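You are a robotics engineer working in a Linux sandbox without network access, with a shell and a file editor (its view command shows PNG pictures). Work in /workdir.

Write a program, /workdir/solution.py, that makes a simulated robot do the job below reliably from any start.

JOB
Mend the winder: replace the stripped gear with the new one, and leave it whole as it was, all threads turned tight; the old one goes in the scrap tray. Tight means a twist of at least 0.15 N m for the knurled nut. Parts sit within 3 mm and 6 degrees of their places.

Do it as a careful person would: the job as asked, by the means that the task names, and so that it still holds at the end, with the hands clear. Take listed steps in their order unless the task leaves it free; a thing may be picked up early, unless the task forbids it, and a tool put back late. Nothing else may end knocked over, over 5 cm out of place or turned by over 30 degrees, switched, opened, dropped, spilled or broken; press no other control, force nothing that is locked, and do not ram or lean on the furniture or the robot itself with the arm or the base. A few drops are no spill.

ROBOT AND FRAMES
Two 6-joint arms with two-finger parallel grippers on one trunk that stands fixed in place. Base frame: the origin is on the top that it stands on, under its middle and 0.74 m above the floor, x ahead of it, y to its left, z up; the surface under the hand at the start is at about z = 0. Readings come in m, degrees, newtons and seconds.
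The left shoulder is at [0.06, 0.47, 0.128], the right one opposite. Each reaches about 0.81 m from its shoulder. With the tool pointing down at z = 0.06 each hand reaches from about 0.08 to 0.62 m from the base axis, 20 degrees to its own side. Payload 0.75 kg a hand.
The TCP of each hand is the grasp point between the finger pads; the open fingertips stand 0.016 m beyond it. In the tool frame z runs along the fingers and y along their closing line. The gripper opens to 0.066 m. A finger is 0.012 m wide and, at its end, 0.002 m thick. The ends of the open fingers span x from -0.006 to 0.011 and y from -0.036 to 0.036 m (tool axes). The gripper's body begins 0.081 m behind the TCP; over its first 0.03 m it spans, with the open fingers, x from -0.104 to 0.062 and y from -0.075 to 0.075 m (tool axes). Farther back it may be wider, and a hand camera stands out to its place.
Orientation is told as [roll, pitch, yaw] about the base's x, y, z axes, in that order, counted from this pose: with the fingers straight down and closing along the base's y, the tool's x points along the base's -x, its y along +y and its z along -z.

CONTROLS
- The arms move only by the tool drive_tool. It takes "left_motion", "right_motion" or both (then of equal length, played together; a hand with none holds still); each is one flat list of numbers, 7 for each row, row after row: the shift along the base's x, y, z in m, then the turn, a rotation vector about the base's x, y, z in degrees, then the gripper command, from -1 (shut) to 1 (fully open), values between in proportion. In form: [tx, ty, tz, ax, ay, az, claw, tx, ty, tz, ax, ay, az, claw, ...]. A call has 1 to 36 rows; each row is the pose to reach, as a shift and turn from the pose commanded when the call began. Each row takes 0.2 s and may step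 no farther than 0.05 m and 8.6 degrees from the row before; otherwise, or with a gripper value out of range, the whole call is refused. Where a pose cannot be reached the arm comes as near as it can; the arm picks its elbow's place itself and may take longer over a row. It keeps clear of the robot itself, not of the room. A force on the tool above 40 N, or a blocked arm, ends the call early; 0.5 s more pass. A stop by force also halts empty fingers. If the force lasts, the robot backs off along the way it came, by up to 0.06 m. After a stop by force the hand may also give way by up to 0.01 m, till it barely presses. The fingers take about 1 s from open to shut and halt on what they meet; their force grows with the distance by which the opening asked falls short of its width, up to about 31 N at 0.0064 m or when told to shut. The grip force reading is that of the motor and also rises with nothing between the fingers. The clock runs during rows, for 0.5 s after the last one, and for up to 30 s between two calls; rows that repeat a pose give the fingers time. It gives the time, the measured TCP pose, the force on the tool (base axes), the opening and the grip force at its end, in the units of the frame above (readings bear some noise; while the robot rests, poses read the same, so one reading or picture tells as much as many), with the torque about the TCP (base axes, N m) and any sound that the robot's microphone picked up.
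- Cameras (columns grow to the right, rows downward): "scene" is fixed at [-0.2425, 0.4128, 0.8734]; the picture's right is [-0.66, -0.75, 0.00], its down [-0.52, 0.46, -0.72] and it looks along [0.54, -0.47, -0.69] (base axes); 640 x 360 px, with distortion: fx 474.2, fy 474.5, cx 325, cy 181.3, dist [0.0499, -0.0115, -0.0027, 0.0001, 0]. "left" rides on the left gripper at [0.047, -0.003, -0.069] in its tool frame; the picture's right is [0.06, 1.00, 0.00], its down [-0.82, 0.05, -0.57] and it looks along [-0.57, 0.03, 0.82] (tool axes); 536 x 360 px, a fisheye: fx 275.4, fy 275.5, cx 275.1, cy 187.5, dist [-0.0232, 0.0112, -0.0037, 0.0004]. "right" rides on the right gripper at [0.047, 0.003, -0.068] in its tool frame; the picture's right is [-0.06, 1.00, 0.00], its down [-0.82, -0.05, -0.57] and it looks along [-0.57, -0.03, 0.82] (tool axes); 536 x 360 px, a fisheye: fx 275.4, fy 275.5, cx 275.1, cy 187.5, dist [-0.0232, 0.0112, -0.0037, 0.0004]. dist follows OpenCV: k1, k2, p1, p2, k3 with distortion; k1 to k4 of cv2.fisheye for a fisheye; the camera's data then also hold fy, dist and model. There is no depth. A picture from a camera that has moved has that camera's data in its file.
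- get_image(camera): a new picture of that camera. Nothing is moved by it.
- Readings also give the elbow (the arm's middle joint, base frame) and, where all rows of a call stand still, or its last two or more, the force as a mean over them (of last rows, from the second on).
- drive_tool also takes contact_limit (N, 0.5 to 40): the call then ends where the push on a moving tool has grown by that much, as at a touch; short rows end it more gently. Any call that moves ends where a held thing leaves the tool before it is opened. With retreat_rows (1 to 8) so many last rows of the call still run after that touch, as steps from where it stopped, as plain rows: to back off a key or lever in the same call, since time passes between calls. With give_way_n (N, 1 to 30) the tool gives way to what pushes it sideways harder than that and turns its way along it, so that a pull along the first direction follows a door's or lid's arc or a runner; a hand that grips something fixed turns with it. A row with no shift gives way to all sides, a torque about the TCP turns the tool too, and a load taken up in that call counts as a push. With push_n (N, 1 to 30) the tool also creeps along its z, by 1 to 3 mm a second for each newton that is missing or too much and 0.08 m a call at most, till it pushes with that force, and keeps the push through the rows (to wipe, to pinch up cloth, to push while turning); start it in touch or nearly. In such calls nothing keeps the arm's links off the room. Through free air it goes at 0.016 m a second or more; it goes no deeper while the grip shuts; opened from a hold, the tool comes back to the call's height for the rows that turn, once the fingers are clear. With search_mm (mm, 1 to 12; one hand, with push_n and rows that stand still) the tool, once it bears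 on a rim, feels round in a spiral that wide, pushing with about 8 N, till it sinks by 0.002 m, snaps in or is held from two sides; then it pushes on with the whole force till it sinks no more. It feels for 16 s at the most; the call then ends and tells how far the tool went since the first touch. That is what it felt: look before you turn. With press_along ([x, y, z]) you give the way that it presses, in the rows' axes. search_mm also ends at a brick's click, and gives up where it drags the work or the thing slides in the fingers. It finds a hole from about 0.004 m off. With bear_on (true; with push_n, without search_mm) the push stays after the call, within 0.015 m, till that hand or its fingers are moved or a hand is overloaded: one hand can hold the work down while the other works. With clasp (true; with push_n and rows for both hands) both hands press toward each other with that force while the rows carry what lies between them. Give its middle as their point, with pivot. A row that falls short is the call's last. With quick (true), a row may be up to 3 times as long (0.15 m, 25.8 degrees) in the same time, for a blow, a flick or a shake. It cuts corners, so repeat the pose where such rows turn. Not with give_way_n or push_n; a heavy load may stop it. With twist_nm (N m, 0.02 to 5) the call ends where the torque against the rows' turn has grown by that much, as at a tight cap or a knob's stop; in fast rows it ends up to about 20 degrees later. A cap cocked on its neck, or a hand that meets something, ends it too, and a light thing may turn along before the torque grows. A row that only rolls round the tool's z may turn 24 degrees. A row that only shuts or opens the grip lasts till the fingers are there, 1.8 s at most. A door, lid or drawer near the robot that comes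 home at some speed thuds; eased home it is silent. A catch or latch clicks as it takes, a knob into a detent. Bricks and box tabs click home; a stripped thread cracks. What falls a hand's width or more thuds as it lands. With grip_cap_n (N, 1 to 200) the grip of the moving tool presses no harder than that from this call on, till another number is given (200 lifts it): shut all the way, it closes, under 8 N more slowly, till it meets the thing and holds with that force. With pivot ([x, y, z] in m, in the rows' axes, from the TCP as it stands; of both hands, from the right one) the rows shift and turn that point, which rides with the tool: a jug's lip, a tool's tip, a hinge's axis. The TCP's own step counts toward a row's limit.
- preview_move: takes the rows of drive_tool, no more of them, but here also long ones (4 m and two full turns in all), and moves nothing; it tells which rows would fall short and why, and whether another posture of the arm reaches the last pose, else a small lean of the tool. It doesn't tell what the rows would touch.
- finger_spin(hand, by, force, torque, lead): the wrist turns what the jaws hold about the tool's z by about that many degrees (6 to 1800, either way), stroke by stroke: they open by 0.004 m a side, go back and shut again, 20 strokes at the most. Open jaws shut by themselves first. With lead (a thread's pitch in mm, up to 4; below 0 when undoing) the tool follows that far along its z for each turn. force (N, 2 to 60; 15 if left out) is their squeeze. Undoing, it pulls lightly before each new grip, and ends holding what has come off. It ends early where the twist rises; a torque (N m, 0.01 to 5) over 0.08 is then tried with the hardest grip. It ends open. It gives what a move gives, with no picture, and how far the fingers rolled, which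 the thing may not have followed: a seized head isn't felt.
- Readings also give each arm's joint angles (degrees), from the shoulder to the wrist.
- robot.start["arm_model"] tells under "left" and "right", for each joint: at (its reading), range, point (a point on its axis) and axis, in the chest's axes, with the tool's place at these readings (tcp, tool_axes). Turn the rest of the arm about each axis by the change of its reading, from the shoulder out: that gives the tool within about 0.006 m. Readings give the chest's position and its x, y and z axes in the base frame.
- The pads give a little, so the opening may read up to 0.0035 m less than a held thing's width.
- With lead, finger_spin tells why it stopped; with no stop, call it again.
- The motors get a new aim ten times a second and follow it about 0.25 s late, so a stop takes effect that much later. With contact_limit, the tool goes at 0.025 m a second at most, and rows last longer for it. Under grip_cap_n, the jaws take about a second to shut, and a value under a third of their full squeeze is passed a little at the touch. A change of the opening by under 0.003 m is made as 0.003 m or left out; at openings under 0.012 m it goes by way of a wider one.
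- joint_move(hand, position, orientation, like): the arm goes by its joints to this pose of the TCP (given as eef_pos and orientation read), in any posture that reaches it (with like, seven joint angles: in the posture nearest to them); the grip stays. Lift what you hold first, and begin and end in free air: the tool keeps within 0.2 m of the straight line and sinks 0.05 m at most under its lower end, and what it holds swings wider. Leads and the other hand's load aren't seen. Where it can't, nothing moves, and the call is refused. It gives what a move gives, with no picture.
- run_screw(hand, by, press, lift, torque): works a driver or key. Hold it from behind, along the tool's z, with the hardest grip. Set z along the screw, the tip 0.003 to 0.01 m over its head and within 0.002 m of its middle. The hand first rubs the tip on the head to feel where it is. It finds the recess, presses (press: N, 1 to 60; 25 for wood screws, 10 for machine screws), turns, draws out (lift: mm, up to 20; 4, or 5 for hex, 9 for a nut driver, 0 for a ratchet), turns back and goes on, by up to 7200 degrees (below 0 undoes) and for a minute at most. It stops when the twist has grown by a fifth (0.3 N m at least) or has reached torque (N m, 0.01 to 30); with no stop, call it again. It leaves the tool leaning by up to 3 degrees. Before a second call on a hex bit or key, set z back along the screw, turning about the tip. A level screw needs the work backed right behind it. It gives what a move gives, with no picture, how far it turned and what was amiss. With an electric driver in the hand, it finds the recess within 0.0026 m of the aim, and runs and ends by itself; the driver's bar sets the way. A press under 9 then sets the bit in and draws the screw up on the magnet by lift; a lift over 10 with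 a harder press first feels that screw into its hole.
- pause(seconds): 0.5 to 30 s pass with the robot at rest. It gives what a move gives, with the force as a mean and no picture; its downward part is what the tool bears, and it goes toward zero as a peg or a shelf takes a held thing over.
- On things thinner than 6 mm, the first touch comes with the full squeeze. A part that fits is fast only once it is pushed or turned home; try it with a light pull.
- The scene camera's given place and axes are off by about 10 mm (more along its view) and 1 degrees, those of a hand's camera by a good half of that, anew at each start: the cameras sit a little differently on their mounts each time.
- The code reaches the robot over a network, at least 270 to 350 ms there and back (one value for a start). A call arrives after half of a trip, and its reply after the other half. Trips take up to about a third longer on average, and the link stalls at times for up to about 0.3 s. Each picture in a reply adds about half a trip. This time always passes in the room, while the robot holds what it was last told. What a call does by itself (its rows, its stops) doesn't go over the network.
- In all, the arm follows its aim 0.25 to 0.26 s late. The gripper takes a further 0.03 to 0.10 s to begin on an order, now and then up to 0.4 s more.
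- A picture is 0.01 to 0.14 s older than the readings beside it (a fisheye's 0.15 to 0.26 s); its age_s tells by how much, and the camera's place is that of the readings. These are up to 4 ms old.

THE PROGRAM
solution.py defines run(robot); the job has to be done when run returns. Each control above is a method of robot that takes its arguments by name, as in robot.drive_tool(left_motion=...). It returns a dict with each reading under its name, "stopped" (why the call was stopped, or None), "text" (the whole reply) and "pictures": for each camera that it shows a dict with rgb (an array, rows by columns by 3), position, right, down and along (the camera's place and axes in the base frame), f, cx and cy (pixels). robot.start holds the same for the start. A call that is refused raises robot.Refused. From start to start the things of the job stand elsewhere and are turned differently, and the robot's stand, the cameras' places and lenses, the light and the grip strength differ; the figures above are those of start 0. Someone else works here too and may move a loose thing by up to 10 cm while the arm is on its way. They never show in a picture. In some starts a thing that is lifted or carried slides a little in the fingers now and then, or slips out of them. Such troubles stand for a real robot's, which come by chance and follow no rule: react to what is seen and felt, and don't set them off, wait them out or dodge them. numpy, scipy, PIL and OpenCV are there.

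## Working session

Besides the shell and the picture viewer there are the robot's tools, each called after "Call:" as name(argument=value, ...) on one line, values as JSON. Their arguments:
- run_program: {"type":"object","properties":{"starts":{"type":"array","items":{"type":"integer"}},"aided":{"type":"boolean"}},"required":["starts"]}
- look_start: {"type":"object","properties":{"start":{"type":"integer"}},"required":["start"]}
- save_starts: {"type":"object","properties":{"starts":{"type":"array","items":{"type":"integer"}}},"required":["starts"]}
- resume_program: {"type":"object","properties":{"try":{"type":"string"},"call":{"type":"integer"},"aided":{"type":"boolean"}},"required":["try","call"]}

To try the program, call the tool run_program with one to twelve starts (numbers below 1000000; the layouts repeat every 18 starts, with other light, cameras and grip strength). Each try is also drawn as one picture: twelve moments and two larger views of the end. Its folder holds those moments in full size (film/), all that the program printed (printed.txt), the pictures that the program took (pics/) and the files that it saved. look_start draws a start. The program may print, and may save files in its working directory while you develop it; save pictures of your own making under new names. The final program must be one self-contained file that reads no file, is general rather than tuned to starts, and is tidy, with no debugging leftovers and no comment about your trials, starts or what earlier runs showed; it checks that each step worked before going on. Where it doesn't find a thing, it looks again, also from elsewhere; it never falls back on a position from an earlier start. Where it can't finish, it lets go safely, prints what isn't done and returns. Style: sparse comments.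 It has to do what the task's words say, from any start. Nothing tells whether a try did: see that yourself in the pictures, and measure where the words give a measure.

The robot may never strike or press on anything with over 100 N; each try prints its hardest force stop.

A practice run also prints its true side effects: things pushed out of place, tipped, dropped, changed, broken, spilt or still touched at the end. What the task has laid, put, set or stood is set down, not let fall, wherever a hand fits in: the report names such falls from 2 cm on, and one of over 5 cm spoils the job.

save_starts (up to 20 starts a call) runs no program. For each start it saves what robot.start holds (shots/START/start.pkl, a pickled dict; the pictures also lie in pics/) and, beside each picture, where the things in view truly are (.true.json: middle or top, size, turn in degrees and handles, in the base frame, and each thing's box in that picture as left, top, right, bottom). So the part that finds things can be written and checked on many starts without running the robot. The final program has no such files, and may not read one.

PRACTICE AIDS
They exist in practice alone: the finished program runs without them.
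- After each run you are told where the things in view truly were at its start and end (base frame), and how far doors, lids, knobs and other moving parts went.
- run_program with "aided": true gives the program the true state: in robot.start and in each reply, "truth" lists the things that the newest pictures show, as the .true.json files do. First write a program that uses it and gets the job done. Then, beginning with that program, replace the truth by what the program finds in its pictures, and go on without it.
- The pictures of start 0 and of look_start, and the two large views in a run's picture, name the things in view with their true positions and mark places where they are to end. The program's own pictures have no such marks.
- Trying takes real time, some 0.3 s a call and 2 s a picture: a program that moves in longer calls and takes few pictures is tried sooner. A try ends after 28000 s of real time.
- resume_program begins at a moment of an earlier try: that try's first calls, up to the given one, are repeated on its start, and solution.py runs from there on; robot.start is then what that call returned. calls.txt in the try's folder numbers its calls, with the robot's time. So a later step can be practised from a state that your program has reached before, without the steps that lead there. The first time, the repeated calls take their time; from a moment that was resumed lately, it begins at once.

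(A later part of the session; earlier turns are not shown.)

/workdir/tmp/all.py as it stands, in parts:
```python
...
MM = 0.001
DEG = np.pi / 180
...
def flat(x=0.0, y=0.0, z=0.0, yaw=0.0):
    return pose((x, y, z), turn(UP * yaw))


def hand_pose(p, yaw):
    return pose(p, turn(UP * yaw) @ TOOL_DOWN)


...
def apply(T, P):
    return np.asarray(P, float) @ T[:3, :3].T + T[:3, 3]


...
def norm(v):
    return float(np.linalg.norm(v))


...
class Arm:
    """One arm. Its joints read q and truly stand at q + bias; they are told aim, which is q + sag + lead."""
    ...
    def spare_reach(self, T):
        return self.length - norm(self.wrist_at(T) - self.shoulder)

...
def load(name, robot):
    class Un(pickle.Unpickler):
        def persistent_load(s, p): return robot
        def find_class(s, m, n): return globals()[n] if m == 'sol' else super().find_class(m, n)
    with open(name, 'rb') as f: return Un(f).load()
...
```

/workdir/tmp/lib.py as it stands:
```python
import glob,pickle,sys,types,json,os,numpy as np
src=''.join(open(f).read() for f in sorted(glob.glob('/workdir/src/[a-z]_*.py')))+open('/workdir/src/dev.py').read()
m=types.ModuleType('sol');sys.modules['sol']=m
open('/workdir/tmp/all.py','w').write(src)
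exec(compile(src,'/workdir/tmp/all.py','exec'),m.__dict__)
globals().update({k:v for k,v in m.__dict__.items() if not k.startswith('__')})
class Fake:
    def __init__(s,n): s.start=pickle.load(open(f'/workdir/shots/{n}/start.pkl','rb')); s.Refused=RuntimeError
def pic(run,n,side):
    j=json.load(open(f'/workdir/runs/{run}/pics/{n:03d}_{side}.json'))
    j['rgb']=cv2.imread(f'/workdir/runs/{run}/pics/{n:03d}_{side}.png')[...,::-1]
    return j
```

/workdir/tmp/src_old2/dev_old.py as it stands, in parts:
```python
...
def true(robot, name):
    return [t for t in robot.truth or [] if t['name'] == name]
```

View /workdir/tmp/a.png

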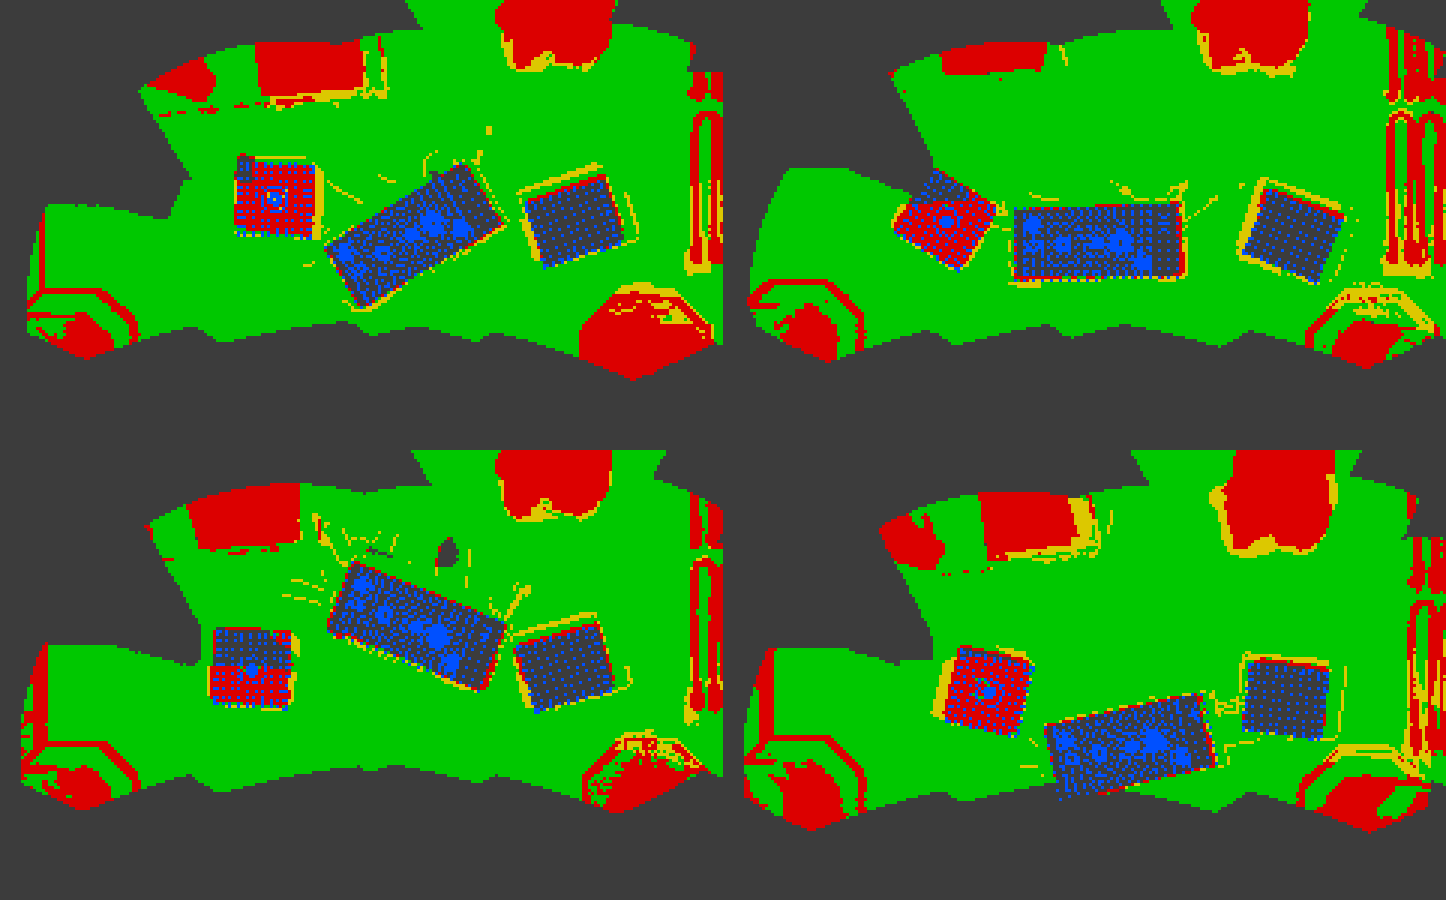

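```bash
cd /workdir; cat > tmp/x.py <<'E'
from lib import *
for n in range(18):
    J=[t for f in glob.glob(f'shots/{n}/pics/*scene*.true.json') for t in (lambda j:j if isinstance(j,list) else j.get('things'))(json.load(open(f)))]
    wv=next(t for t in J if t['name']=='yarn winder');F=Fake(n);L,R=Arm(F,'left'),Arm(F,'right')
    W=flat(*wv['centre'][:2],0,wv['yaw']*DEG);s='%2d (%.0f,%.0f,%.0f)'%(n,*W[:2,3]*1e3,wv['yaw'])
    for name,p in [('cN',(77,-33,71)),('kN',(-106,33,71)),('crank',(-55,0,83)),('cone',(41,0,125)),('gear',(3,0,85))]:
        P=apply(W,np.array(p)*MM);T=hand_pose(P,0)
        s+=' | %s d%.0f R%.0f L%.0f'%(name,norm(P[:2])*1e3,R.spare_reach(T)*1e3,L.spare_reach(T)*1e3)
    print(s)
print(R.length,R.wrist,R.points.round(3).tolist())
E
PYTHONPATH=$PYTHONPATH:tmp python tmp/x.py; grep -h "robot's body\|out of reach" runs/01[1-4]*/dev.txt | cut -c1-200 | head -5; cat tmp/mock.py | head -70
```

```text
 0 (251,-88,-58) | cN d314 R217 L-81 | kN d224 R71 L106 | crank d226 R122 L48 | cone d299 R154 L-54 | gear d268 R152 L-7
 1 (241,-17,-87) | cN d233 R177 L3 | kN d283 R-9 L150 | crank d241 R46 L114 | cone d250 R114 L13 | gear d242 R96 L60
 2 (250,-76,-61) | cN d304 R211 L-69 | kN d230 R57 L116 | crank d225 R110 L59 | cone d292 R147 L-43 | gear d263 R143 L4
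 3 (333,-104,-64) | cN d386 R185 L-122 | kN d316 R47 L57 | crank d314 R97 L5 | cone d378 R124 L-99 | gear d351 R124 L-52
 4 (253,-110,-121) | cN d244 R242 L-51 | kN d338 R72 L12 | crank d288 R117 L9 | cone d274 R189 L-62 | gear d276 R171 L-27
 5 (194,-85,-125) | cN d178 R231 L-13 | kN d282 R82 L52 | crank d229 R120 L48 | cone d208 R188 L-24 | gear d211 R172 L12
 6 (310,-90,-90) | cN d323 R207 L-82 | kN d343 R26 L52 | crank d312 R81 L21 | cone d337 R141 L-74 | gear d324 R127 L-30
 7 (351,-94,-112) | cN d329 R188 L-74 | kN d421 R2 L-10 | crank d374 R55 L-14 | cone d361 R127 L-85 | gear d363 R108 L-50
 8 (160,-75,-76) | cN d215 R252 L-44 | kN d170 R70 L137 | crank d148 R124 L83 | cone d205 R185 L-21 | gear d179 R172 L27
 9 (166,7,-87) | cN d155 R176 L40 | kN d225 R-10 L200 | crank d174 R42 L157 | cone d172 R115 L54 | gear d166 R96 L103
10 (223,-65,-100) | cN d223 R223 L-27 | kN d276 R40 L99 | crank d233 R91 L72 | cone d240 R163 L-22 | gear d233 R145 L22
11 (288,-68,-95) | cN d286 R202 L-50 | kN d332 R16 L74 | crank d293 R70 L48 | cone d305 R138 L-45 | gear d296 R121 L-1
12 (311,-85,-148) | cN d248 R173 L-3 | kN d422 R41 L-47 | crank d362 R73 L-18 | cone d296 R140 L-41 | gear d320 R123 L-24
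13 (141,-78,-96) | cN d181 R254 L-33 | kN d186 R77 L121 | crank d149 R125 L82 | cone d181 R196 L-20 | gear d162 R179 L27
14 (314,-94,-99) | cN d316 R209 L-78 | kN d363 R24 L33 | crank d325 R79 L12 | cone d336 R145 L-76 | gear d328 R128 L-34
15 (261,-77,-138) | cN d209 R195 L2 | kN d363 R54 L4 | crank d305 R89 L21 | cone d253 R157 L-25 | gear d271 R140 L1
16 (198,-39,-119) | cN d160 R194 L23 | kN d281 R35 L101 | crank d225 R76 L93 | cone d193 R149 L15 | gear d201 R130 L54
17 (327,-26,-32) | cN d387 R96 L-56 | kN d261 R25 L129 | crank d280 R61 L67 | cone d365 R51 L-25 | gear d331 R64 L19
0.6057975271193436 0.19974511258100913 [[0.06, -0.47, 0.08], [0.06, -0.47, 0.128], [0.12, -0.398, 0.419], [0.247, -0.247, 0.45], [0.31, -0.171, 0.465], [0.309, -0.172, 0.361]]
 193   420        !! drive_tool {} ["right hand out of reach, approached as far as the arm can: row 12 (row 12: the arm would meet the robot's body; short by 0.003 m and 0.0 degrees)", 'stops so far: 
"""Dry run of solution.py against a kinematic stand-in: catches slips of the pen."""
import runpy,pickle,sys,numpy as np,cv2,os,json
from scipy.spatial.transform import Rotation
sys.path.insert(0,'/workdir/tmp')
from lay import things_of
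n=int(sys.argv[1]);os.makedirs(f'/workdir/tmp/mock/{n}',exist_ok=True);os.chdir(f'/workdir/tmp/mock/{n}')
G=runpy.run_path('/workdir/solution.py');G=G['run'].__globals__
class Refused(Exception):pass
things=things_of(n)+things_of(n+18)
JOB=[]
class Robot:
    Refused=Refused
    def __init__(s):
        s.start=pickle.load(open(f'/workdir/shots/{n}/start.pkl','rb'))
        s.arms={k:G['Arm'](s,k) for k in('left','right')};s.t=0;s.r=dict(s.start);s.r.pop('pictures');s.r.pop('truth',0)
        s.C={k:a.command.copy() for k,a in s.arms.items()};s.short=0
    def reply(s):
        s.r.update(stopped=None,text='clock',clock=s.t);return dict(s.r)
    def drive_tool(s,left_motion=None,right_motion=None,**k):
        for side,m in(('left',left_motion),('right',right_motion)):
            if m is None:continue
            m=np.array(m).reshape(-1,7);assert 1<=len(m)<=36,len(m);assert abs(m[:,6]).max()<=1
            a=s.arms[side];C0=last=s.C[side]
            for row in m:
                T=G['nudged'](C0,np.r_[row[:3],np.radians(row[3:6])]);d=G['gap_between'](T,last);last=T
                roll=np.linalg.norm(d[:3])<1e-4 and np.linalg.norm(np.cross(d[3:],T[:3,2]))<1e-3
                assert np.linalg.norm(d[:3])<=.05 and np.degrees(np.linalg.norm(d[3:]))<=(24 if roll else 8.6),d
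                a.aim=a.solve(T,a.aim);s.t+=.2
                e=a.aim-a.sag-a.q;b=a.friction(a.q);a.q=a.q+e-e.clip(-b,b)
                q=np.degrees(a.aim)
                if not(abs(q[5])<175 and abs(q[0])<175 and -104<q[1]<70 and 2<q[2]<178 and -105<q[4]<126): G['say']('LIMIT',q)
            s.C[side]=T;s.t+=.85
            e=a.aim-a.sag-a.q;b=a.friction(a.q);a.q=a.q+e-e.clip(-b,b);T=a.forward(a.q)
            q=np.zeros(7);q[[0,1,3,4,5,6]]=np.degrees(a.q)*a.signs
            w=JOB[0];near=min([p for p in w.parts[1:8] if p.T is not None] if w.winder.T is not None else [w.cone],key=lambda p:0 if w.winder.T is None else np.linalg.norm((w.where(p)@p.grip)[:3,3]-G['apply'](T,G['PAD'])))
            s.r.update({side+'_eef_pos':T[:3,3],side+'_orientation':Rotation.from_matrix(T[:3,:3]@G['TOOL_DOWN']).as_euler('xyz',degrees=True),side+'_joint angles':q,side+'_finger_gap':max(near.width,(row[6]+1)*.033)})
        return s.reply()
    def pause(s,seconds): s.t+=seconds;return s.reply()
    def finger_spin(s,**k): s.t+=6;r=s.reply();r['text']='twist';return r
    def get_image(s,camera): s.t+=.7;return {'pictures':{camera:s.start['pictures'][camera]},'text':'taken','stopped':None}
W=G['World'];J=G['Job']
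def look(self,arm,view,*parts,**k): return {self.winder,*parts}
def picture(self,arm): self.robot.get_image(camera=arm.side);JOB[:]=[self]
def search(self,arm,view,part,span):
    t=next(t for t in things if t['name']==G['TRUE'][part.name])
    part.place(None,G['flat'](*t['centre'][:2],t['foot_top_z'][0],np.radians(t['yaw'])),part.slack);return True
def note(self,*a):
    g=self.grid;self.bare[:]=(g[...,0]>0.04)&(g[...,0]<.42)&(np.abs(g[...,1])<.46)&(np.hypot(g[...,0],g[...,1])>.08)
def risen(self,arm,nut):
    nut.count=getattr(nut,'count',0)+1;self.robot.get_image(camera=arm.side)
    return .001*(nut.count if nut.count<9 else 16-nut.count)
def lower(self,arm,goal,enough,*a):
    arm.glide(goal,pace=.005,free=False);return arm.hand[2,3]<enough
W.look,W.picture,W.search,G['Table'].note,J.risen,J.lower=look,picture,search,note,risen,lower
init=W.__init__
def ini(self,r): init(self,r);JOB[:]=[self]
W.__init__=ini
G['tooth_phase']=lambda v,c,T,*a:(T,.1);G['draw_sight']=lambda *a:0;G['save']=lambda *a:0
r=Robot();G['run'](r);print(n,'sim time %.0f'%r.t)
```

```bash
cd /workdir; ls; wc -l src/*.py; cat build.sh mk.sh; cat src/a_geom.py
```

```text
__pycache__
build.sh
mk.sh
pics
runs
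shots
solution.py
src
start0
tmp
  209 src/a_geom.py
  331 src/b_vision.py
   71 src/c_model.py
  242 src/d_arm.py
  142 src/dev.py
  173 src/e_world.py
  410 src/f_job.py
   12 src/g_run.py
 1590 total
#!/bin/bash
# build.sh extra-files... : joins the sources into solution.py
cd /workdir; cat src/[a-z]_*.py "$@" > solution.py
#!/bin/bash
# mk.sh 'python line' : dev build
cd /workdir; echo "$1" > tmp/cfg.py; ./build.sh src/dev.py tmp/cfg.py; python -m py_compile solution.py && echo built
"""Mend the yarn winder: strip it down, swap the middle gear, and build it up again."""
import cv2
import numpy as np
from scipy import ndimage
from scipy.spatial.transform import Rotation

MM = 0.001
DEG = np.pi / 180
UP = np.array([0.0, 0.0, 1.0])
LEVEL = np.array([1.0, 1.0, 0.0])
ORIGIN = np.zeros(3)
TOOL_DOWN = np.diag([-1.0, 1.0, -1.0])


class Trouble(Exception):
    """A step could not be finished."""


class Setback(Trouble):
    """A step went wrong in a way that a fresh attempt may mend."""


# ---------------------------------------------------------------- poses

def pose(p=(0, 0, 0), R=None):
    T = np.eye(4)
    T[:3, 3] = p
    if R is not None:
        T[:3, :3] = R
    return T


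def turn(v):
    return cv2.Rodrigues(np.array(v, float))[0]


def rotvec(R):
    return Rotation.from_matrix(R[:3, :3]).as_rotvec()


def flat(x=0.0, y=0.0, z=0.0, yaw=0.0):
    return pose((x, y, z), turn(UP * yaw))


def hand_pose(p, yaw):
    return pose(p, turn(UP * yaw) @ TOOL_DOWN)


def inv(T):
    return pose(-T[:3, :3].T @ T[:3, 3], T[:3, :3].T)


def apply(T, P):
    return np.asarray(P, float) @ T[:3, :3].T + T[:3, 3]


def shifted(T, d):
    return pose(T[:3, 3] + d, T[:3, :3])


def nudged(T, x):
    """Shift by x[:3] and turn by x[3:] about the pose's own origin, in the outer axes."""
    return pose(T[:3, 3] + x[:3], turn(x[3:6]) @ T[:3, :3])


def gap_between(A, B):
    return np.r_[A[:3, 3] - B[:3, 3], rotvec(A[:3, :3] @ B[:3, :3].T)]


def is_near(A, B, distance, angle):
    d = gap_between(A, B)
    return norm(d[:3]) < distance and norm(d[3:]) < angle


def wrap(a, period=2 * np.pi):
    return (a + period / 2) % period - period / 2


def yaw_of(T):
    return np.arctan2(T[1, 0] - T[0, 1], T[0, 0] + T[1, 1])


def hand_yaw(T):
    return yaw_of(T[:3, :3] @ TOOL_DOWN)


def tilt_of(T):
    return np.arccos(np.clip(T[2, 2], -1, 1))


def pitched(angle):
    return pose(R=turn([0, angle, 0]))


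def raised(T, height):
    return shifted(T, UP * height)


def lattice(lo, hi, step):
    """A grid of points on the level z = 0."""
    x, y = np.meshgrid(*(np.arange(a, b + step / 2, step) for a, b in zip(lo, hi)), indexing="ij")
    return np.dstack([x, y, 0 * x])


def unit(v):
    return v / np.maximum(np.linalg.norm(v, axis=-1, keepdims=True), 1e-12)


def norm(v):
    return float(np.linalg.norm(v))


# ---------------------------------------------------------------- solids

class Box:
    def __init__(self, colour, lo, hi, edges=True):
        self.colour, self.edges = colour, edges
        self.lo, self.hi = np.array(lo) * MM, np.array(hi) * MM

    def hit(self, eye, rays):
        step = 1 / np.where(np.abs(rays) < 1e-12, 1e-12, rays)
        a, b = (self.lo - eye) * step, (self.hi - eye) * step
        enter = np.minimum(a, b)
        t = enter.max(1)
        return np.where((t < np.maximum(a, b).min(1)) & (t > 0), t, np.inf), enter.argmax(1) == 2

    def bounds(self):
        return (self.lo + self.hi) / 2, norm(self.hi - self.lo) / 2

    def point(self, c):
        return self.lo + c * (self.hi - self.lo)

    def cloud(self):
        counts = 2 + ((self.hi - self.lo) / (15 * MM)).astype(int)
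        return self.point(np.indices(counts).reshape(3, -1).T / (counts - 1))

    def outline(self, eye, spacing):
        spots, ways = [], []
        for k in range(3):
            n = max(1, int((self.hi[k] - self.lo[k]) / spacing))
            for a, b in ((0, 0), (0, 1), (1, 0), (1, 1)):
                c = np.zeros((n, 3))
                c[:, k], c[:, k - 1], c[:, k - 2] = (np.arange(n) + 0.5) / n, a, b
                spots.append(c)
                ways.append(np.tile(np.eye(3)[k], (n, 1)))
        return np.vstack(spots), np.vstack(ways)


class Round:
    """An upright cylinder or cut cone."""

    def __init__(self, colour, x, y, z0, z1, r0, r1=None, edges=True):
        self.colour, self.edges = colour, edges
        self.at = np.array([x, y]) * MM
        self.z0, self.z1, self.r0, self.r1 = z0 * MM, z1 * MM, r0 * MM, (r0 if r1 is None else r1) * MM
        self.slope = (self.r1 - self.r0) / (self.z1 - self.z0)

    def hit(self, eye, rays):
        o, dz = eye[:2] - self.at, np.where(np.abs(rays[:, 2]) < 1e-12, 1e-12, rays[:, 2])
        r = self.r0 + self.slope * (eye[2] - self.z0)
        a = rays[:, 0] ** 2 + rays[:, 1] ** 2 - (self.slope * dz) ** 2
        a = np.where(np.abs(a) < 1e-12, 1e-12, a)
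        b = rays[:, :2] @ o - r * self.slope * dz
        disc = b * b - a * (o @ o - r * r)
        t = (-b - np.sqrt(np.maximum(disc, 0))) / a
        z = eye[2] + t * dz
        side = np.where((disc > 0) & (t > 0) & (z > self.z0) & (z < self.z1), t, np.inf)
        level, radius = (self.z1, self.r1) if eye[2] > self.z0 else (self.z0, self.r0)
        t = (level - eye[2]) / dz
        cap = np.where((t > 0) & (((o + t[:, None] * rays[:, :2]) ** 2).sum(1) < radius ** 2), t, np.inf)
        return np.minimum(side, cap), cap < side

    def bounds(self):
        return np.r_[self.at, (self.z0 + self.z1) / 2], np.hypot(max(self.r0, self.r1), (self.z1 - self.z0) / 2)

    def point(self, c):
        r = self.r0 + (self.r1 - self.r0) * c[:, 2:]
        return np.hstack([self.at + r * c[:, :2], self.z0 + (self.z1 - self.z0) * c[:, 2:]])

    def cloud(self):
        a, z = np.mgrid[0:2 * np.pi:17j, 0:1:4j].reshape(2, -1)
        return self.point(np.c_[np.cos(a), np.sin(a), z])

    def outline(self, eye, spacing):
        spots, ways = [], []
        for level, radius in ((0, self.r0), (1, self.r1)):
            n = max(10, int(9 * radius / spacing))
            a = np.arange(n) * 2 * np.pi / n
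            spots.append(np.c_[np.cos(a), np.sin(a), np.full(n, level)])
            ways.append(np.c_[-np.sin(a), np.cos(a), np.zeros(n)])
        o = eye[:2] - self.at
        k = (self.r0 + self.slope * (eye[2] - self.z0)) / max(norm(o), 1e-9)
        n = int(1.4 * (self.z1 - self.z0) / spacing)
        if abs(k) < 1 and n:
            for a in np.arctan2(o[1], o[0]) + np.array([-1, 1]) * np.arccos(k):
                spots.append(np.c_[np.full(n, np.cos(a)), np.full(n, np.sin(a)), (np.arange(n) + 0.5) / n])
                ways.append(np.tile(unit(np.array([self.slope * np.cos(a), self.slope * np.sin(a), 1])), (n, 1)))
        return np.vstack(spots), np.vstack(ways)



class Bore(Round):
    """A hole's mouth: it is shaded like a wall."""

    def __init__(self, colour, x, y, z, radius):
        super().__init__(colour, x, y, z, z + 0.05, radius)

    def hit(self, eye, rays):
        return super().hit(eye, rays)[0], np.zeros(len(rays), bool)
```

```bash
cd /workdir; cat src/b_vision.py
```

```text
# ---------------------------------------------------------------- pictures

TABLE, CREAM, WHITE, STEEL, GREY, SLATE, GREEN, BLUE, GOLD, ORANGE, WOOD, RED = range(12)
# Mean and spread of log(R/G), log(B/G) and log brightness, counted from the table top's.
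PAINT = np.array([
    [0.00, 0.00, -0.10, 0.030, 0.035, 0.40],
    [0.05, -0.08, -0.10, 0.035, 0.040, 0.45],
    [0.00, 0.02, 0.05, 0.030, 0.040, 0.35],
    [0.00, 0.03, -0.30, 0.040, 0.050, 0.50],
    [0.01, 0.04, -1.00, 0.050, 0.060, 0.45],
    [-0.19, 0.11, -0.50, 0.070, 0.060, 0.40],
    [-0.60, 0.00, -0.70, 0.180, 0.090, 0.40],
    [-0.33, 0.45, -0.50, 0.120, 0.130, 0.40],
    [0.22, -0.68, -0.40, 0.120, 0.160, 0.50],
    [0.35, -0.73, -0.70, 0.080, 0.150, 0.45],
    [0.22, -0.35, -0.35, 0.060, 0.080, 0.35],
    [0.85, -0.05, -0.80, 0.220, 0.100, 0.40]], np.float32)
ACROSS = np.array([[0, 1], [-1, 0]])


def tone(rgb):
    level = np.log(np.maximum(rgb, 0) + 8)
    return np.stack([level[..., 0] - level[..., 1], level[..., 2] - level[..., 1], level.mean(-1)], -1)


def sample(image, uv):
    uv = uv.astype(np.float32)
    return cv2.remap(image, uv[..., 0], uv[..., 1], cv2.INTER_CUBIC, borderMode=cv2.BORDER_REPLICATE)


class View:
    """A picture from a hand's fisheye camera."""

    def __init__(self, picture, white=None):
        self.rgb = picture["rgb"].astype(np.float32)
        self.f = np.array([picture["f"], picture["fy"]])
        self.centre = np.array([picture["cx"], picture["cy"]])
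        self.lens = np.array(picture["dist"], float)
        u, _, vt = np.linalg.svd(np.array([picture["right"], picture["down"], picture["along"]]).T)
        self.told = pose(picture["position"], u @ vt)
        self.height, self.width = self.rgb.shape[:2]
        y, x = np.mgrid[:self.height, :self.width]
        self.free = (np.hypot(x - self.centre[0], y - self.centre[1]) < 1.04 * self.f[0]).astype(np.uint8)
        self.raw = tone(cv2.GaussianBlur(self.rgb, (0, 0), 1.0))
        self.white = white

    def table_tone(self, cam):
        """The commonest light tone where the table should be in sight."""
        tones, seen = self.tones_at(cam, lattice((0.08, -0.45), (0.48, 0.45), 0.005))
        tones = tones[seen]
        tones = tones[tones[:, 2] > np.percentile(tones[:, 2], 80) - 0.35]
        white = np.median(tones, 0)
        for _ in range(4):
            off = np.linalg.norm(tones[:, :2] - white[:2], axis=1)
            white = np.median(tones[off <= max(0.035, np.percentile(off, 20))], 0)
        return white

    def misfit(self, colour, tones):
        return (((tones - self.white - PAINT[colour, ..., :3]) / PAINT[colour, ..., 3:]) ** 2).sum(-1)

    def project(self, P):
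        r = np.maximum(np.hypot(P[:, 0], P[:, 1]), 1e-9)
        a = np.arctan2(r, P[:, 2])
        return self.centre + self.f * P[:, :2] * (a * self.bend(np.minimum(a, 1.5)) / r)[:, None]

    def bend(self, a):
        k, a2 = self.lens, a * a
        return 1 + a2 * (k[0] + a2 * (k[1] + a2 * (k[2] + a2 * k[3])))

    def rays(self, uv):
        m = (uv - self.centre) / self.f
        a = r = np.maximum(np.linalg.norm(m, axis=1), 1e-9)
        for _ in range(3):
            a = r / self.bend(np.minimum(a, 1.5))
        return np.c_[m * (np.sin(a) / r)[:, None], np.cos(a)]

    def sees(self, uv):
        x, y = np.round(uv).astype(int).T
        inside = (x > 2) & (x < self.width - 3) & (y > 2) & (y < self.height - 3)
        return inside & (self.free[y.clip(0, self.height - 1), x.clip(0, self.width - 1)] > 0)

    def tones_at(self, cam, points, image=None):
        """The tones at a grid of points, and whether each is in the picture."""
        uv, shape = self.project(apply(inv(cam), points.reshape(-1, 3))), points.shape[:2]
        return sample(self.raw if image is None else image, uv.reshape(*shape, 2)), self.sees(uv).reshape(shape)

    def normals(self, P, ways):
        uv = self.project(P)
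        return uv, unit(self.project(P + 1e-4 * ways) - uv) @ ACROSS

    def profiles(self, uv, normals, reach):
        """Along each normal: the places tried, the colours before and after, and the slope between."""
        s = np.arange(-reach - 3, reach + 3.1, 0.5)
        at = uv[:, None] + s[:, None] * normals[:, None]
        rgb = sum(sample(self.rgb, at + k * (normals @ ACROSS)[:, None]) for k in (-1.2, 0, 1.2)) / 3
        cut = [rgb[:, k:k + len(s) - 12] for k in range(13)]
        before, after = sum(cut[:4]) / 4, sum(cut[9:]) / 4
        slope = ((cut[7] + cut[8] - cut[4] - cut[5]) * unit(after - before)).sum(-1) / 3
        return s[6:-6], before, after, slope


def best_step(s, slope, score):
    """The best scoring peak of each slope, to a fraction of a pixel."""
    peak = np.zeros(slope.shape, bool)
    peak[:, 1:-1] = (slope[:, 1:-1] >= slope[:, :-2]) & (slope[:, 1:-1] > slope[:, 2:])
    score = score * peak
    i, k = np.arange(len(slope)), score.argmax(1).clip(1, len(s) - 2)
    a, b, c = slope[i, k - 1], slope[i, k], slope[i, k + 1]
    return s[k] + (0.25 * (a - c) / np.minimum(a - 2 * b + c, -1e-6)).clip(-0.5, 0.5), score[i, k]


def cast(cam, rays, scene):
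    """What each ray meets first: its distance, its colour and whether it faces up."""
    rays = rays @ cam[:3, :3].T
    depth = np.where(rays[:, 2] < -1e-6, -(cam[2, 3] + 2 * MM) / np.minimum(rays[:, 2], -1e-6), 9.0)
    colour, top = np.full(len(rays), TABLE), np.ones(len(rays), bool)
    for T, solids in scene:
        eye, ways = apply(inv(T), cam[:3, 3]), rays @ T[:3, :3]
        for solid in solids:
            middle, radius = solid.bounds()
            along = ways @ (middle - eye)
            k = np.flatnonzero(along ** 2 > (middle - eye) @ (middle - eye) - radius ** 2)
            t, cap = solid.hit(eye, ways[k])
            near = t < depth[k]
            k = k[near]
            depth[k], colour[k], top[k] = t[near], solid.colour, cap[near]
    return depth, colour, top


class Edges:
    """Points on the edges of a scene that a camera should see, and where the picture has them."""

    def __init__(self, view, cam, scene, wanted, reach):
        rows = [np.zeros((0, 14))]
        for i in wanted:
            M = inv(cam) @ scene[i][0]
            eye = inv(M)[:3, 3]
            for j, solid in enumerate(scene[i][1]):
                if solid.edges:
                    spots, ways = solid.outline(eye, 3 * MM)
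                    P = solid.point(spots)
                    rows.append(np.c_[np.tile([i, j], (len(P), 1)), spots, P, apply(M, P), ways @ M[:3, :3].T])
        rows = np.vstack(rows)
        uv, n = view.normals(rows[:, 8:11], rows[:, 11:])
        keep = view.sees(uv + 3 * n) & view.sees(uv - 3 * n)
        rows, uv, n = rows[keep], uv[keep], n[keep]
        wide = max(3.5, 0.7 * reach)
        probes = uv[:, None] + np.array([-wide, -0.6, 0, 0.6, wide])[:, None] * n[:, None]
        depth, colour, top = (a.reshape(-1, 5) for a in cast(cam, view.rays(probes.reshape(-1, 2)), scene))
        even = (top[:, 0] == top[:, 1]) & (top[:, 3] == top[:, 4])
        vivid = colour[:, [1, 3]].max(1) > STEEL
        keep = ((depth[:, 2] > np.linalg.norm(rows[:, 8:11], axis=1) - 0.7 * MM)
                & (colour[:, 0] == colour[:, 1]) & (colour[:, 3] == colour[:, 4])
                & np.where(colour[:, 1] != colour[:, 3], vivid | even, even & (top[:, 1] != top[:, 3])))
        self.rows, self.uv, self.normal = rows[keep], uv[keep], n[keep]
        self.owner, self.point = self.rows[:, 0].astype(int), self.rows[:, 5:8]
        self.aim, self.found = self.uv, np.zeros(len(self.uv), bool)
        if keep.any():
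            self.seek(view, colour[keep][:, [1, 3]], top[keep][:, [1, 3]].astype(float), reach)

    def seek(self, view, colour, top, reach):
        s, before, after, slope = view.profiles(self.uv, self.normal, reach)
        before, after = tone(before), tone(after)
        a, b = PAINT[colour[:, 0]], PAINT[colour[:, 1]]
        change = b[:, :3] - a[:, :3]
        change[:, 2] += 0.4 * (top[:, 1] - top[:, 0])
        weight = change / (a[:, 3:] ** 2 + b[:, 3:] ** 2)
        weight /= (weight * change).sum(1, keepdims=True)
        step = ((after - before) * weight[:, None]).sum(-1)
        miss = view.misfit(colour[:, :1], before) + view.misfit(colour[:, 1:], after)
        score = np.minimum(step, 1.2) * np.exp(-miss / 40 - 0.3 * (s / reach) ** 2) * (slope > 3) * slope / (abs(slope) + 6)
        shift, score = best_step(s, slope, score)
        self.aim, self.found = self.uv + shift[:, None] * self.normal, score > 0.15

    def offsets(self, view, cam, poses):
        M = (inv(cam) @ np.array(poses))[self.owner]
        P = (M[:, :3, :3] @ self.point[:, :, None])[:, :, 0] + M[:, :3, 3]
        return ((view.project(P) - self.aim) * self.normal).sum(1)


def robust_step(residual, x, information, scale, use, noise=1.0):
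    """One Gauss-Newton step with outliers weighted down and a prior around zero."""
    r0 = residual(x)[use]
    J = np.array([(residual(x + 1e-5 * e)[use] - r0) / 1e-5 for e in np.eye(len(x))]).T
    step = np.zeros(len(x))
    for _ in range(6):
        w = 1 / (1 + ((r0 + J @ step) / scale) ** 2) / noise ** 2
        H = (J.T * w) @ J + information
        step = -np.linalg.solve(H, (J.T * w) @ r0 + information @ x)
    return x + step, H


def tooth_phase(view, cam, T, teeth, scene, play=0.0):
    """For a gear whose face lies around T: the pose with a gap on its x axis, and how clear the teeth are."""
    a = np.arange(8 * teeth) * 2 * np.pi / (8 * teeth)
    ring, pitch = np.c_[np.cos(a), np.sin(a), 0 * a], teeth * MM
    near = apply(inv(cam) @ T, ring * pitch)
    clear = cast(cam, unit(near), scene)[0] > np.linalg.norm(near, axis=1) - 6 * MM
    shifts = lattice((-play, -play), (play, play), 0.2 * MM).reshape(-1, 3)
    rim, seen = view.tones_at(cam, apply(T, shifts[:, None] + ring * (pitch - 0.3 * MM)))
    face, _ = view.tones_at(cam, apply(T, shifts[:, None] + ring * (pitch - 4 * MM)))
    gaps, use = np.minimum(np.linalg.norm(rim - face, axis=-1), 0.35), clear & seen.all(0)
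    wave = ((gaps - ndimage.uniform_filter1d(gaps, 8, mode="wrap")) * use) @ np.exp(1j * teeth * a)
    k = np.abs(wave).argmax()
    return T @ flat(*shifts[k], np.angle(wave[k]) / teeth), abs(wave[k]) / max(use.sum(), len(a) / 3)


class Search:
    """A patch of the table as a picture shows it, in which a thing is sought by its colours and shape."""

    def __init__(self, view, cam, others, thing, centre, span):
        self.cam, self.others, self.thing = cam, others, thing
        cloud = np.vstack([apply(T, solid.cloud()) for T, solids in thing for solid in solids])
        self.middle = (cloud.min(0) + cloud.max(0)) / 2
        radius = np.linalg.norm(cloud - self.middle, axis=1).max()
        self.cell = max(radius / 24, 1.2 * norm(cam[:3, 3] - centre) / view.f[0])
        self.half, self.play = int(1.7 * radius / self.cell) + 3, int(0.4 * radius / self.cell) + 1
        self.border = self.half + self.play
        span += self.border * self.cell
        self.grid = lattice((-span, -span), (span, span), self.cell) + centre * LEVEL + UP * min(self.middle[2], 0.03)
        self.rays = unit(apply(inv(cam), self.grid))
        tones, self.seen = view.tones_at(cam, self.grid)
        behind = np.full(self.seen.shape, TABLE)
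        behind[self.seen] = cast(cam, self.rays[self.seen], others)[1]
        rival = np.minimum(view.misfit(behind, tones), 12)
        self.odds = {c: (((rival - view.misfit(c, tones)) / 6).clip(-1, 1) * self.seen).astype(np.float32)
                     for c in {solid.colour for _, solids in thing for solid in solids}}
        self.alike = np.maximum(np.max(list(self.odds.values()), 0), 0)

    def window(self, image, at, half):
        return image[at[0] - half:at[0] + half + 1, at[1] - half:at[1] + half + 1] if half else image

    def scores(self, at, rest, yaw, half):
        """Draw the thing lying one way at a cell; gives its pose, its area, and how it fits when shifted about."""
        eye, ray = self.cam[:3, 3], self.rays[tuple(at)]
        way, T = self.cam[:3, :3] @ ray, flat(yaw=yaw) @ rest
        ground = max(0, eye[2] + way[2] * cast(self.cam, ray[None], self.others)[0][0])
        middle = apply(T, self.middle)
        T = shifted(T, eye + way * (middle[2] + ground * (ground < 0.052) - eye[2]) / way[2] - middle)
        rays = self.window(self.rays, at, self.half)
        colour = cast(self.cam, rays.reshape(-1, 3), [(T @ M, s) for M, s in self.thing])[1].reshape(rays.shape[:2])
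        inside = colour != TABLE
        halo = ndimage.binary_dilation(inside, iterations=max(2, self.half // 8)) & ~inside
        pairs = [(odds if half else odds.clip(-0.1, 1), colour == c) for c, odds in self.odds.items()]
        pairs.append((-self.alike, halo if half else 0.5 * halo))
        return T, inside, sum(cv2.matchTemplate(self.window(odds, at, half), mask.astype(np.float32), cv2.TM_CCORR)
                              for odds, mask in pairs if mask.any())

    def match(self, at, rest, yaw):
        """The score, cell, yaw, pose and share of fitting area at the best place near a cell."""
        at = at.clip(self.border, len(self.grid) - self.border - 1)
        T, inside, score = self.scores(at, rest, yaw, self.border)
        step = np.array(np.unravel_index(score.argmax(), score.shape)) - self.play
        area = max((inside & self.window(self.seen, at + step, self.half)).sum(), 0.6 * inside.sum(), 1)
        return score.max(), at + step, yaw, shifted(T, np.r_[step * self.cell, 0]), score.max() / area

    def best(self, rests):
        """rests: the ways it may lie, each with the turn after which it looks the same. Gives a pose and its fit."""
        found = []
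        for rest, period in rests:
            yaws, middle = np.arange(0, period or 0.1, 15 * DEG), np.array(self.seen.shape) // 2
            maps = np.array([self.scores(middle, rest, yaw, 0)[2] for yaw in yaws])
            top = maps.max(0)
            peaks = np.argwhere((top == ndimage.maximum_filter(top, self.half)) & (top > 0))
            for i, j in sorted(peaks, key=lambda at: -top[tuple(at)])[:4]:
                trial = (0, np.array([i, j]) + self.half, yaws[maps[:, i, j].argmax()])
                for turns in ((0, -15, 15, 90, 180, 270), (0, -10, -5, 5, 10), (0, -2.5, 2.5)):
                    trial = max((self.match(trial[1], rest, trial[2] + d * DEG) for d in turns[:6 if period else 1]),
                                key=lambda t: t[0])
                found.append(trial)
        return max(found, key=lambda t: t[0] * np.clip(t[4], 0, 1))[3:] if found else (None, 0)


# ---------------------------------------------------------------- fingers

def finger_corners(gap, side):
    """One finger's outline from its far root over the tip to its near shoulder, in the tool frame."""
    corners = np.array([[-12.9, 0, -41.6], [-3.1, 0, 16], [6.9, 0, 16], [6.9, 1.5, 16], [16.4, 11.5, -21.6]]) * MM
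    return (corners + [0, gap / 2, 0]) * [1, side, 1]


def finger_edges(gap):
    points, ways = [], []
    for side in (1, -1):
        c = finger_corners(gap, side)
        for a, b, t in ((0, 1, np.linspace(0.2, 0.96, 25)), (1, 2, np.linspace(0.2, 0.8, 10)),
                        (3, 4, np.linspace(0.06, 0.7, 20))):
            points.append(c[a] + t[:, None] * (c[b] - c[a]))
            ways.append(np.tile(-side * unit(c[b] - c[a]), (len(t), 1)))
    return np.vstack(points), np.vstack(ways)


def hide_fingers(view, mount, gap):
    hidden = np.zeros_like(view.free)
    for side in (1, -1):
        c = finger_corners(gap, side)
        shoulder, out = c[3] + 0.7 * (c[4] - c[3]), np.array([0, 0.15 * side, 0])
        root = c[0] + 0.5 * (c[0] - c[1])
        ring = np.array([root, c[1], c[2], c[3], shoulder, shoulder + out, root + out, root])
        P = np.vstack([np.linspace(a, b, 12) for a, b in zip(ring, ring[1:])])
        cv2.fillPoly(hidden, [np.round(view.project(apply(inv(mount), P))).astype(np.int32)], 1)
    view.free[cv2.dilate(hidden, np.ones((5, 5), np.uint8)) > 0] = 0


def find_mount(view, told, gap):
    """The camera's true place on the hand, from the fingers in its picture; None if they are unclear."""
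    points, ways = finger_edges(gap)

    def outline(x):
        M = inv(nudged(told, x))
        return view.normals(apply(M, points), ways @ M[:3, :3].T)

    def contrast(x):
        uv, n = outline(x)
        inside, outside = sample(view.raw[..., 2], np.array([uv - 4 * n, uv + 4 * n]))
        return (outside - inside).clip(-1, 1).sum()

    grid = np.mgrid[-12:12.1:1.5, -12:12.1:1.5, -12:12.1:6].reshape(3, -1).T * MM
    x = max((np.r_[told[:3, :3] @ g, 0, 0, 0] for g in grid), key=contrast)
    information = np.diag(1 / np.array([4 * MM] * 3 + [0.6 * DEG] * 3) ** 2)
    for reach in (12, 8, 5, 3, 2, 2):
        uv, n = outline(x)
        s, before, after, slope = view.profiles(uv, n, reach)
        shift, score = best_step(s, slope, slope * (after.sum(-1) > before.sum(-1)) / (before.mean(-1) + 10))
        aim, use = uv + shift[:, None] * n, (score > 0.2) & view.sees(uv)
        x, _ = robust_step(lambda y: ((outline(y)[0] - aim) * n).sum(1), x, information, 0.2 * reach, use, 0.5)
    good = use & (np.abs(((outline(x)[0] - aim) * n).sum(1)) < 0.8)
    tips = np.r_[25:35, 80:90]
    return nudged(told, x) if good.mean() > 0.75 and good[tips].mean() > 0.7 else None
```

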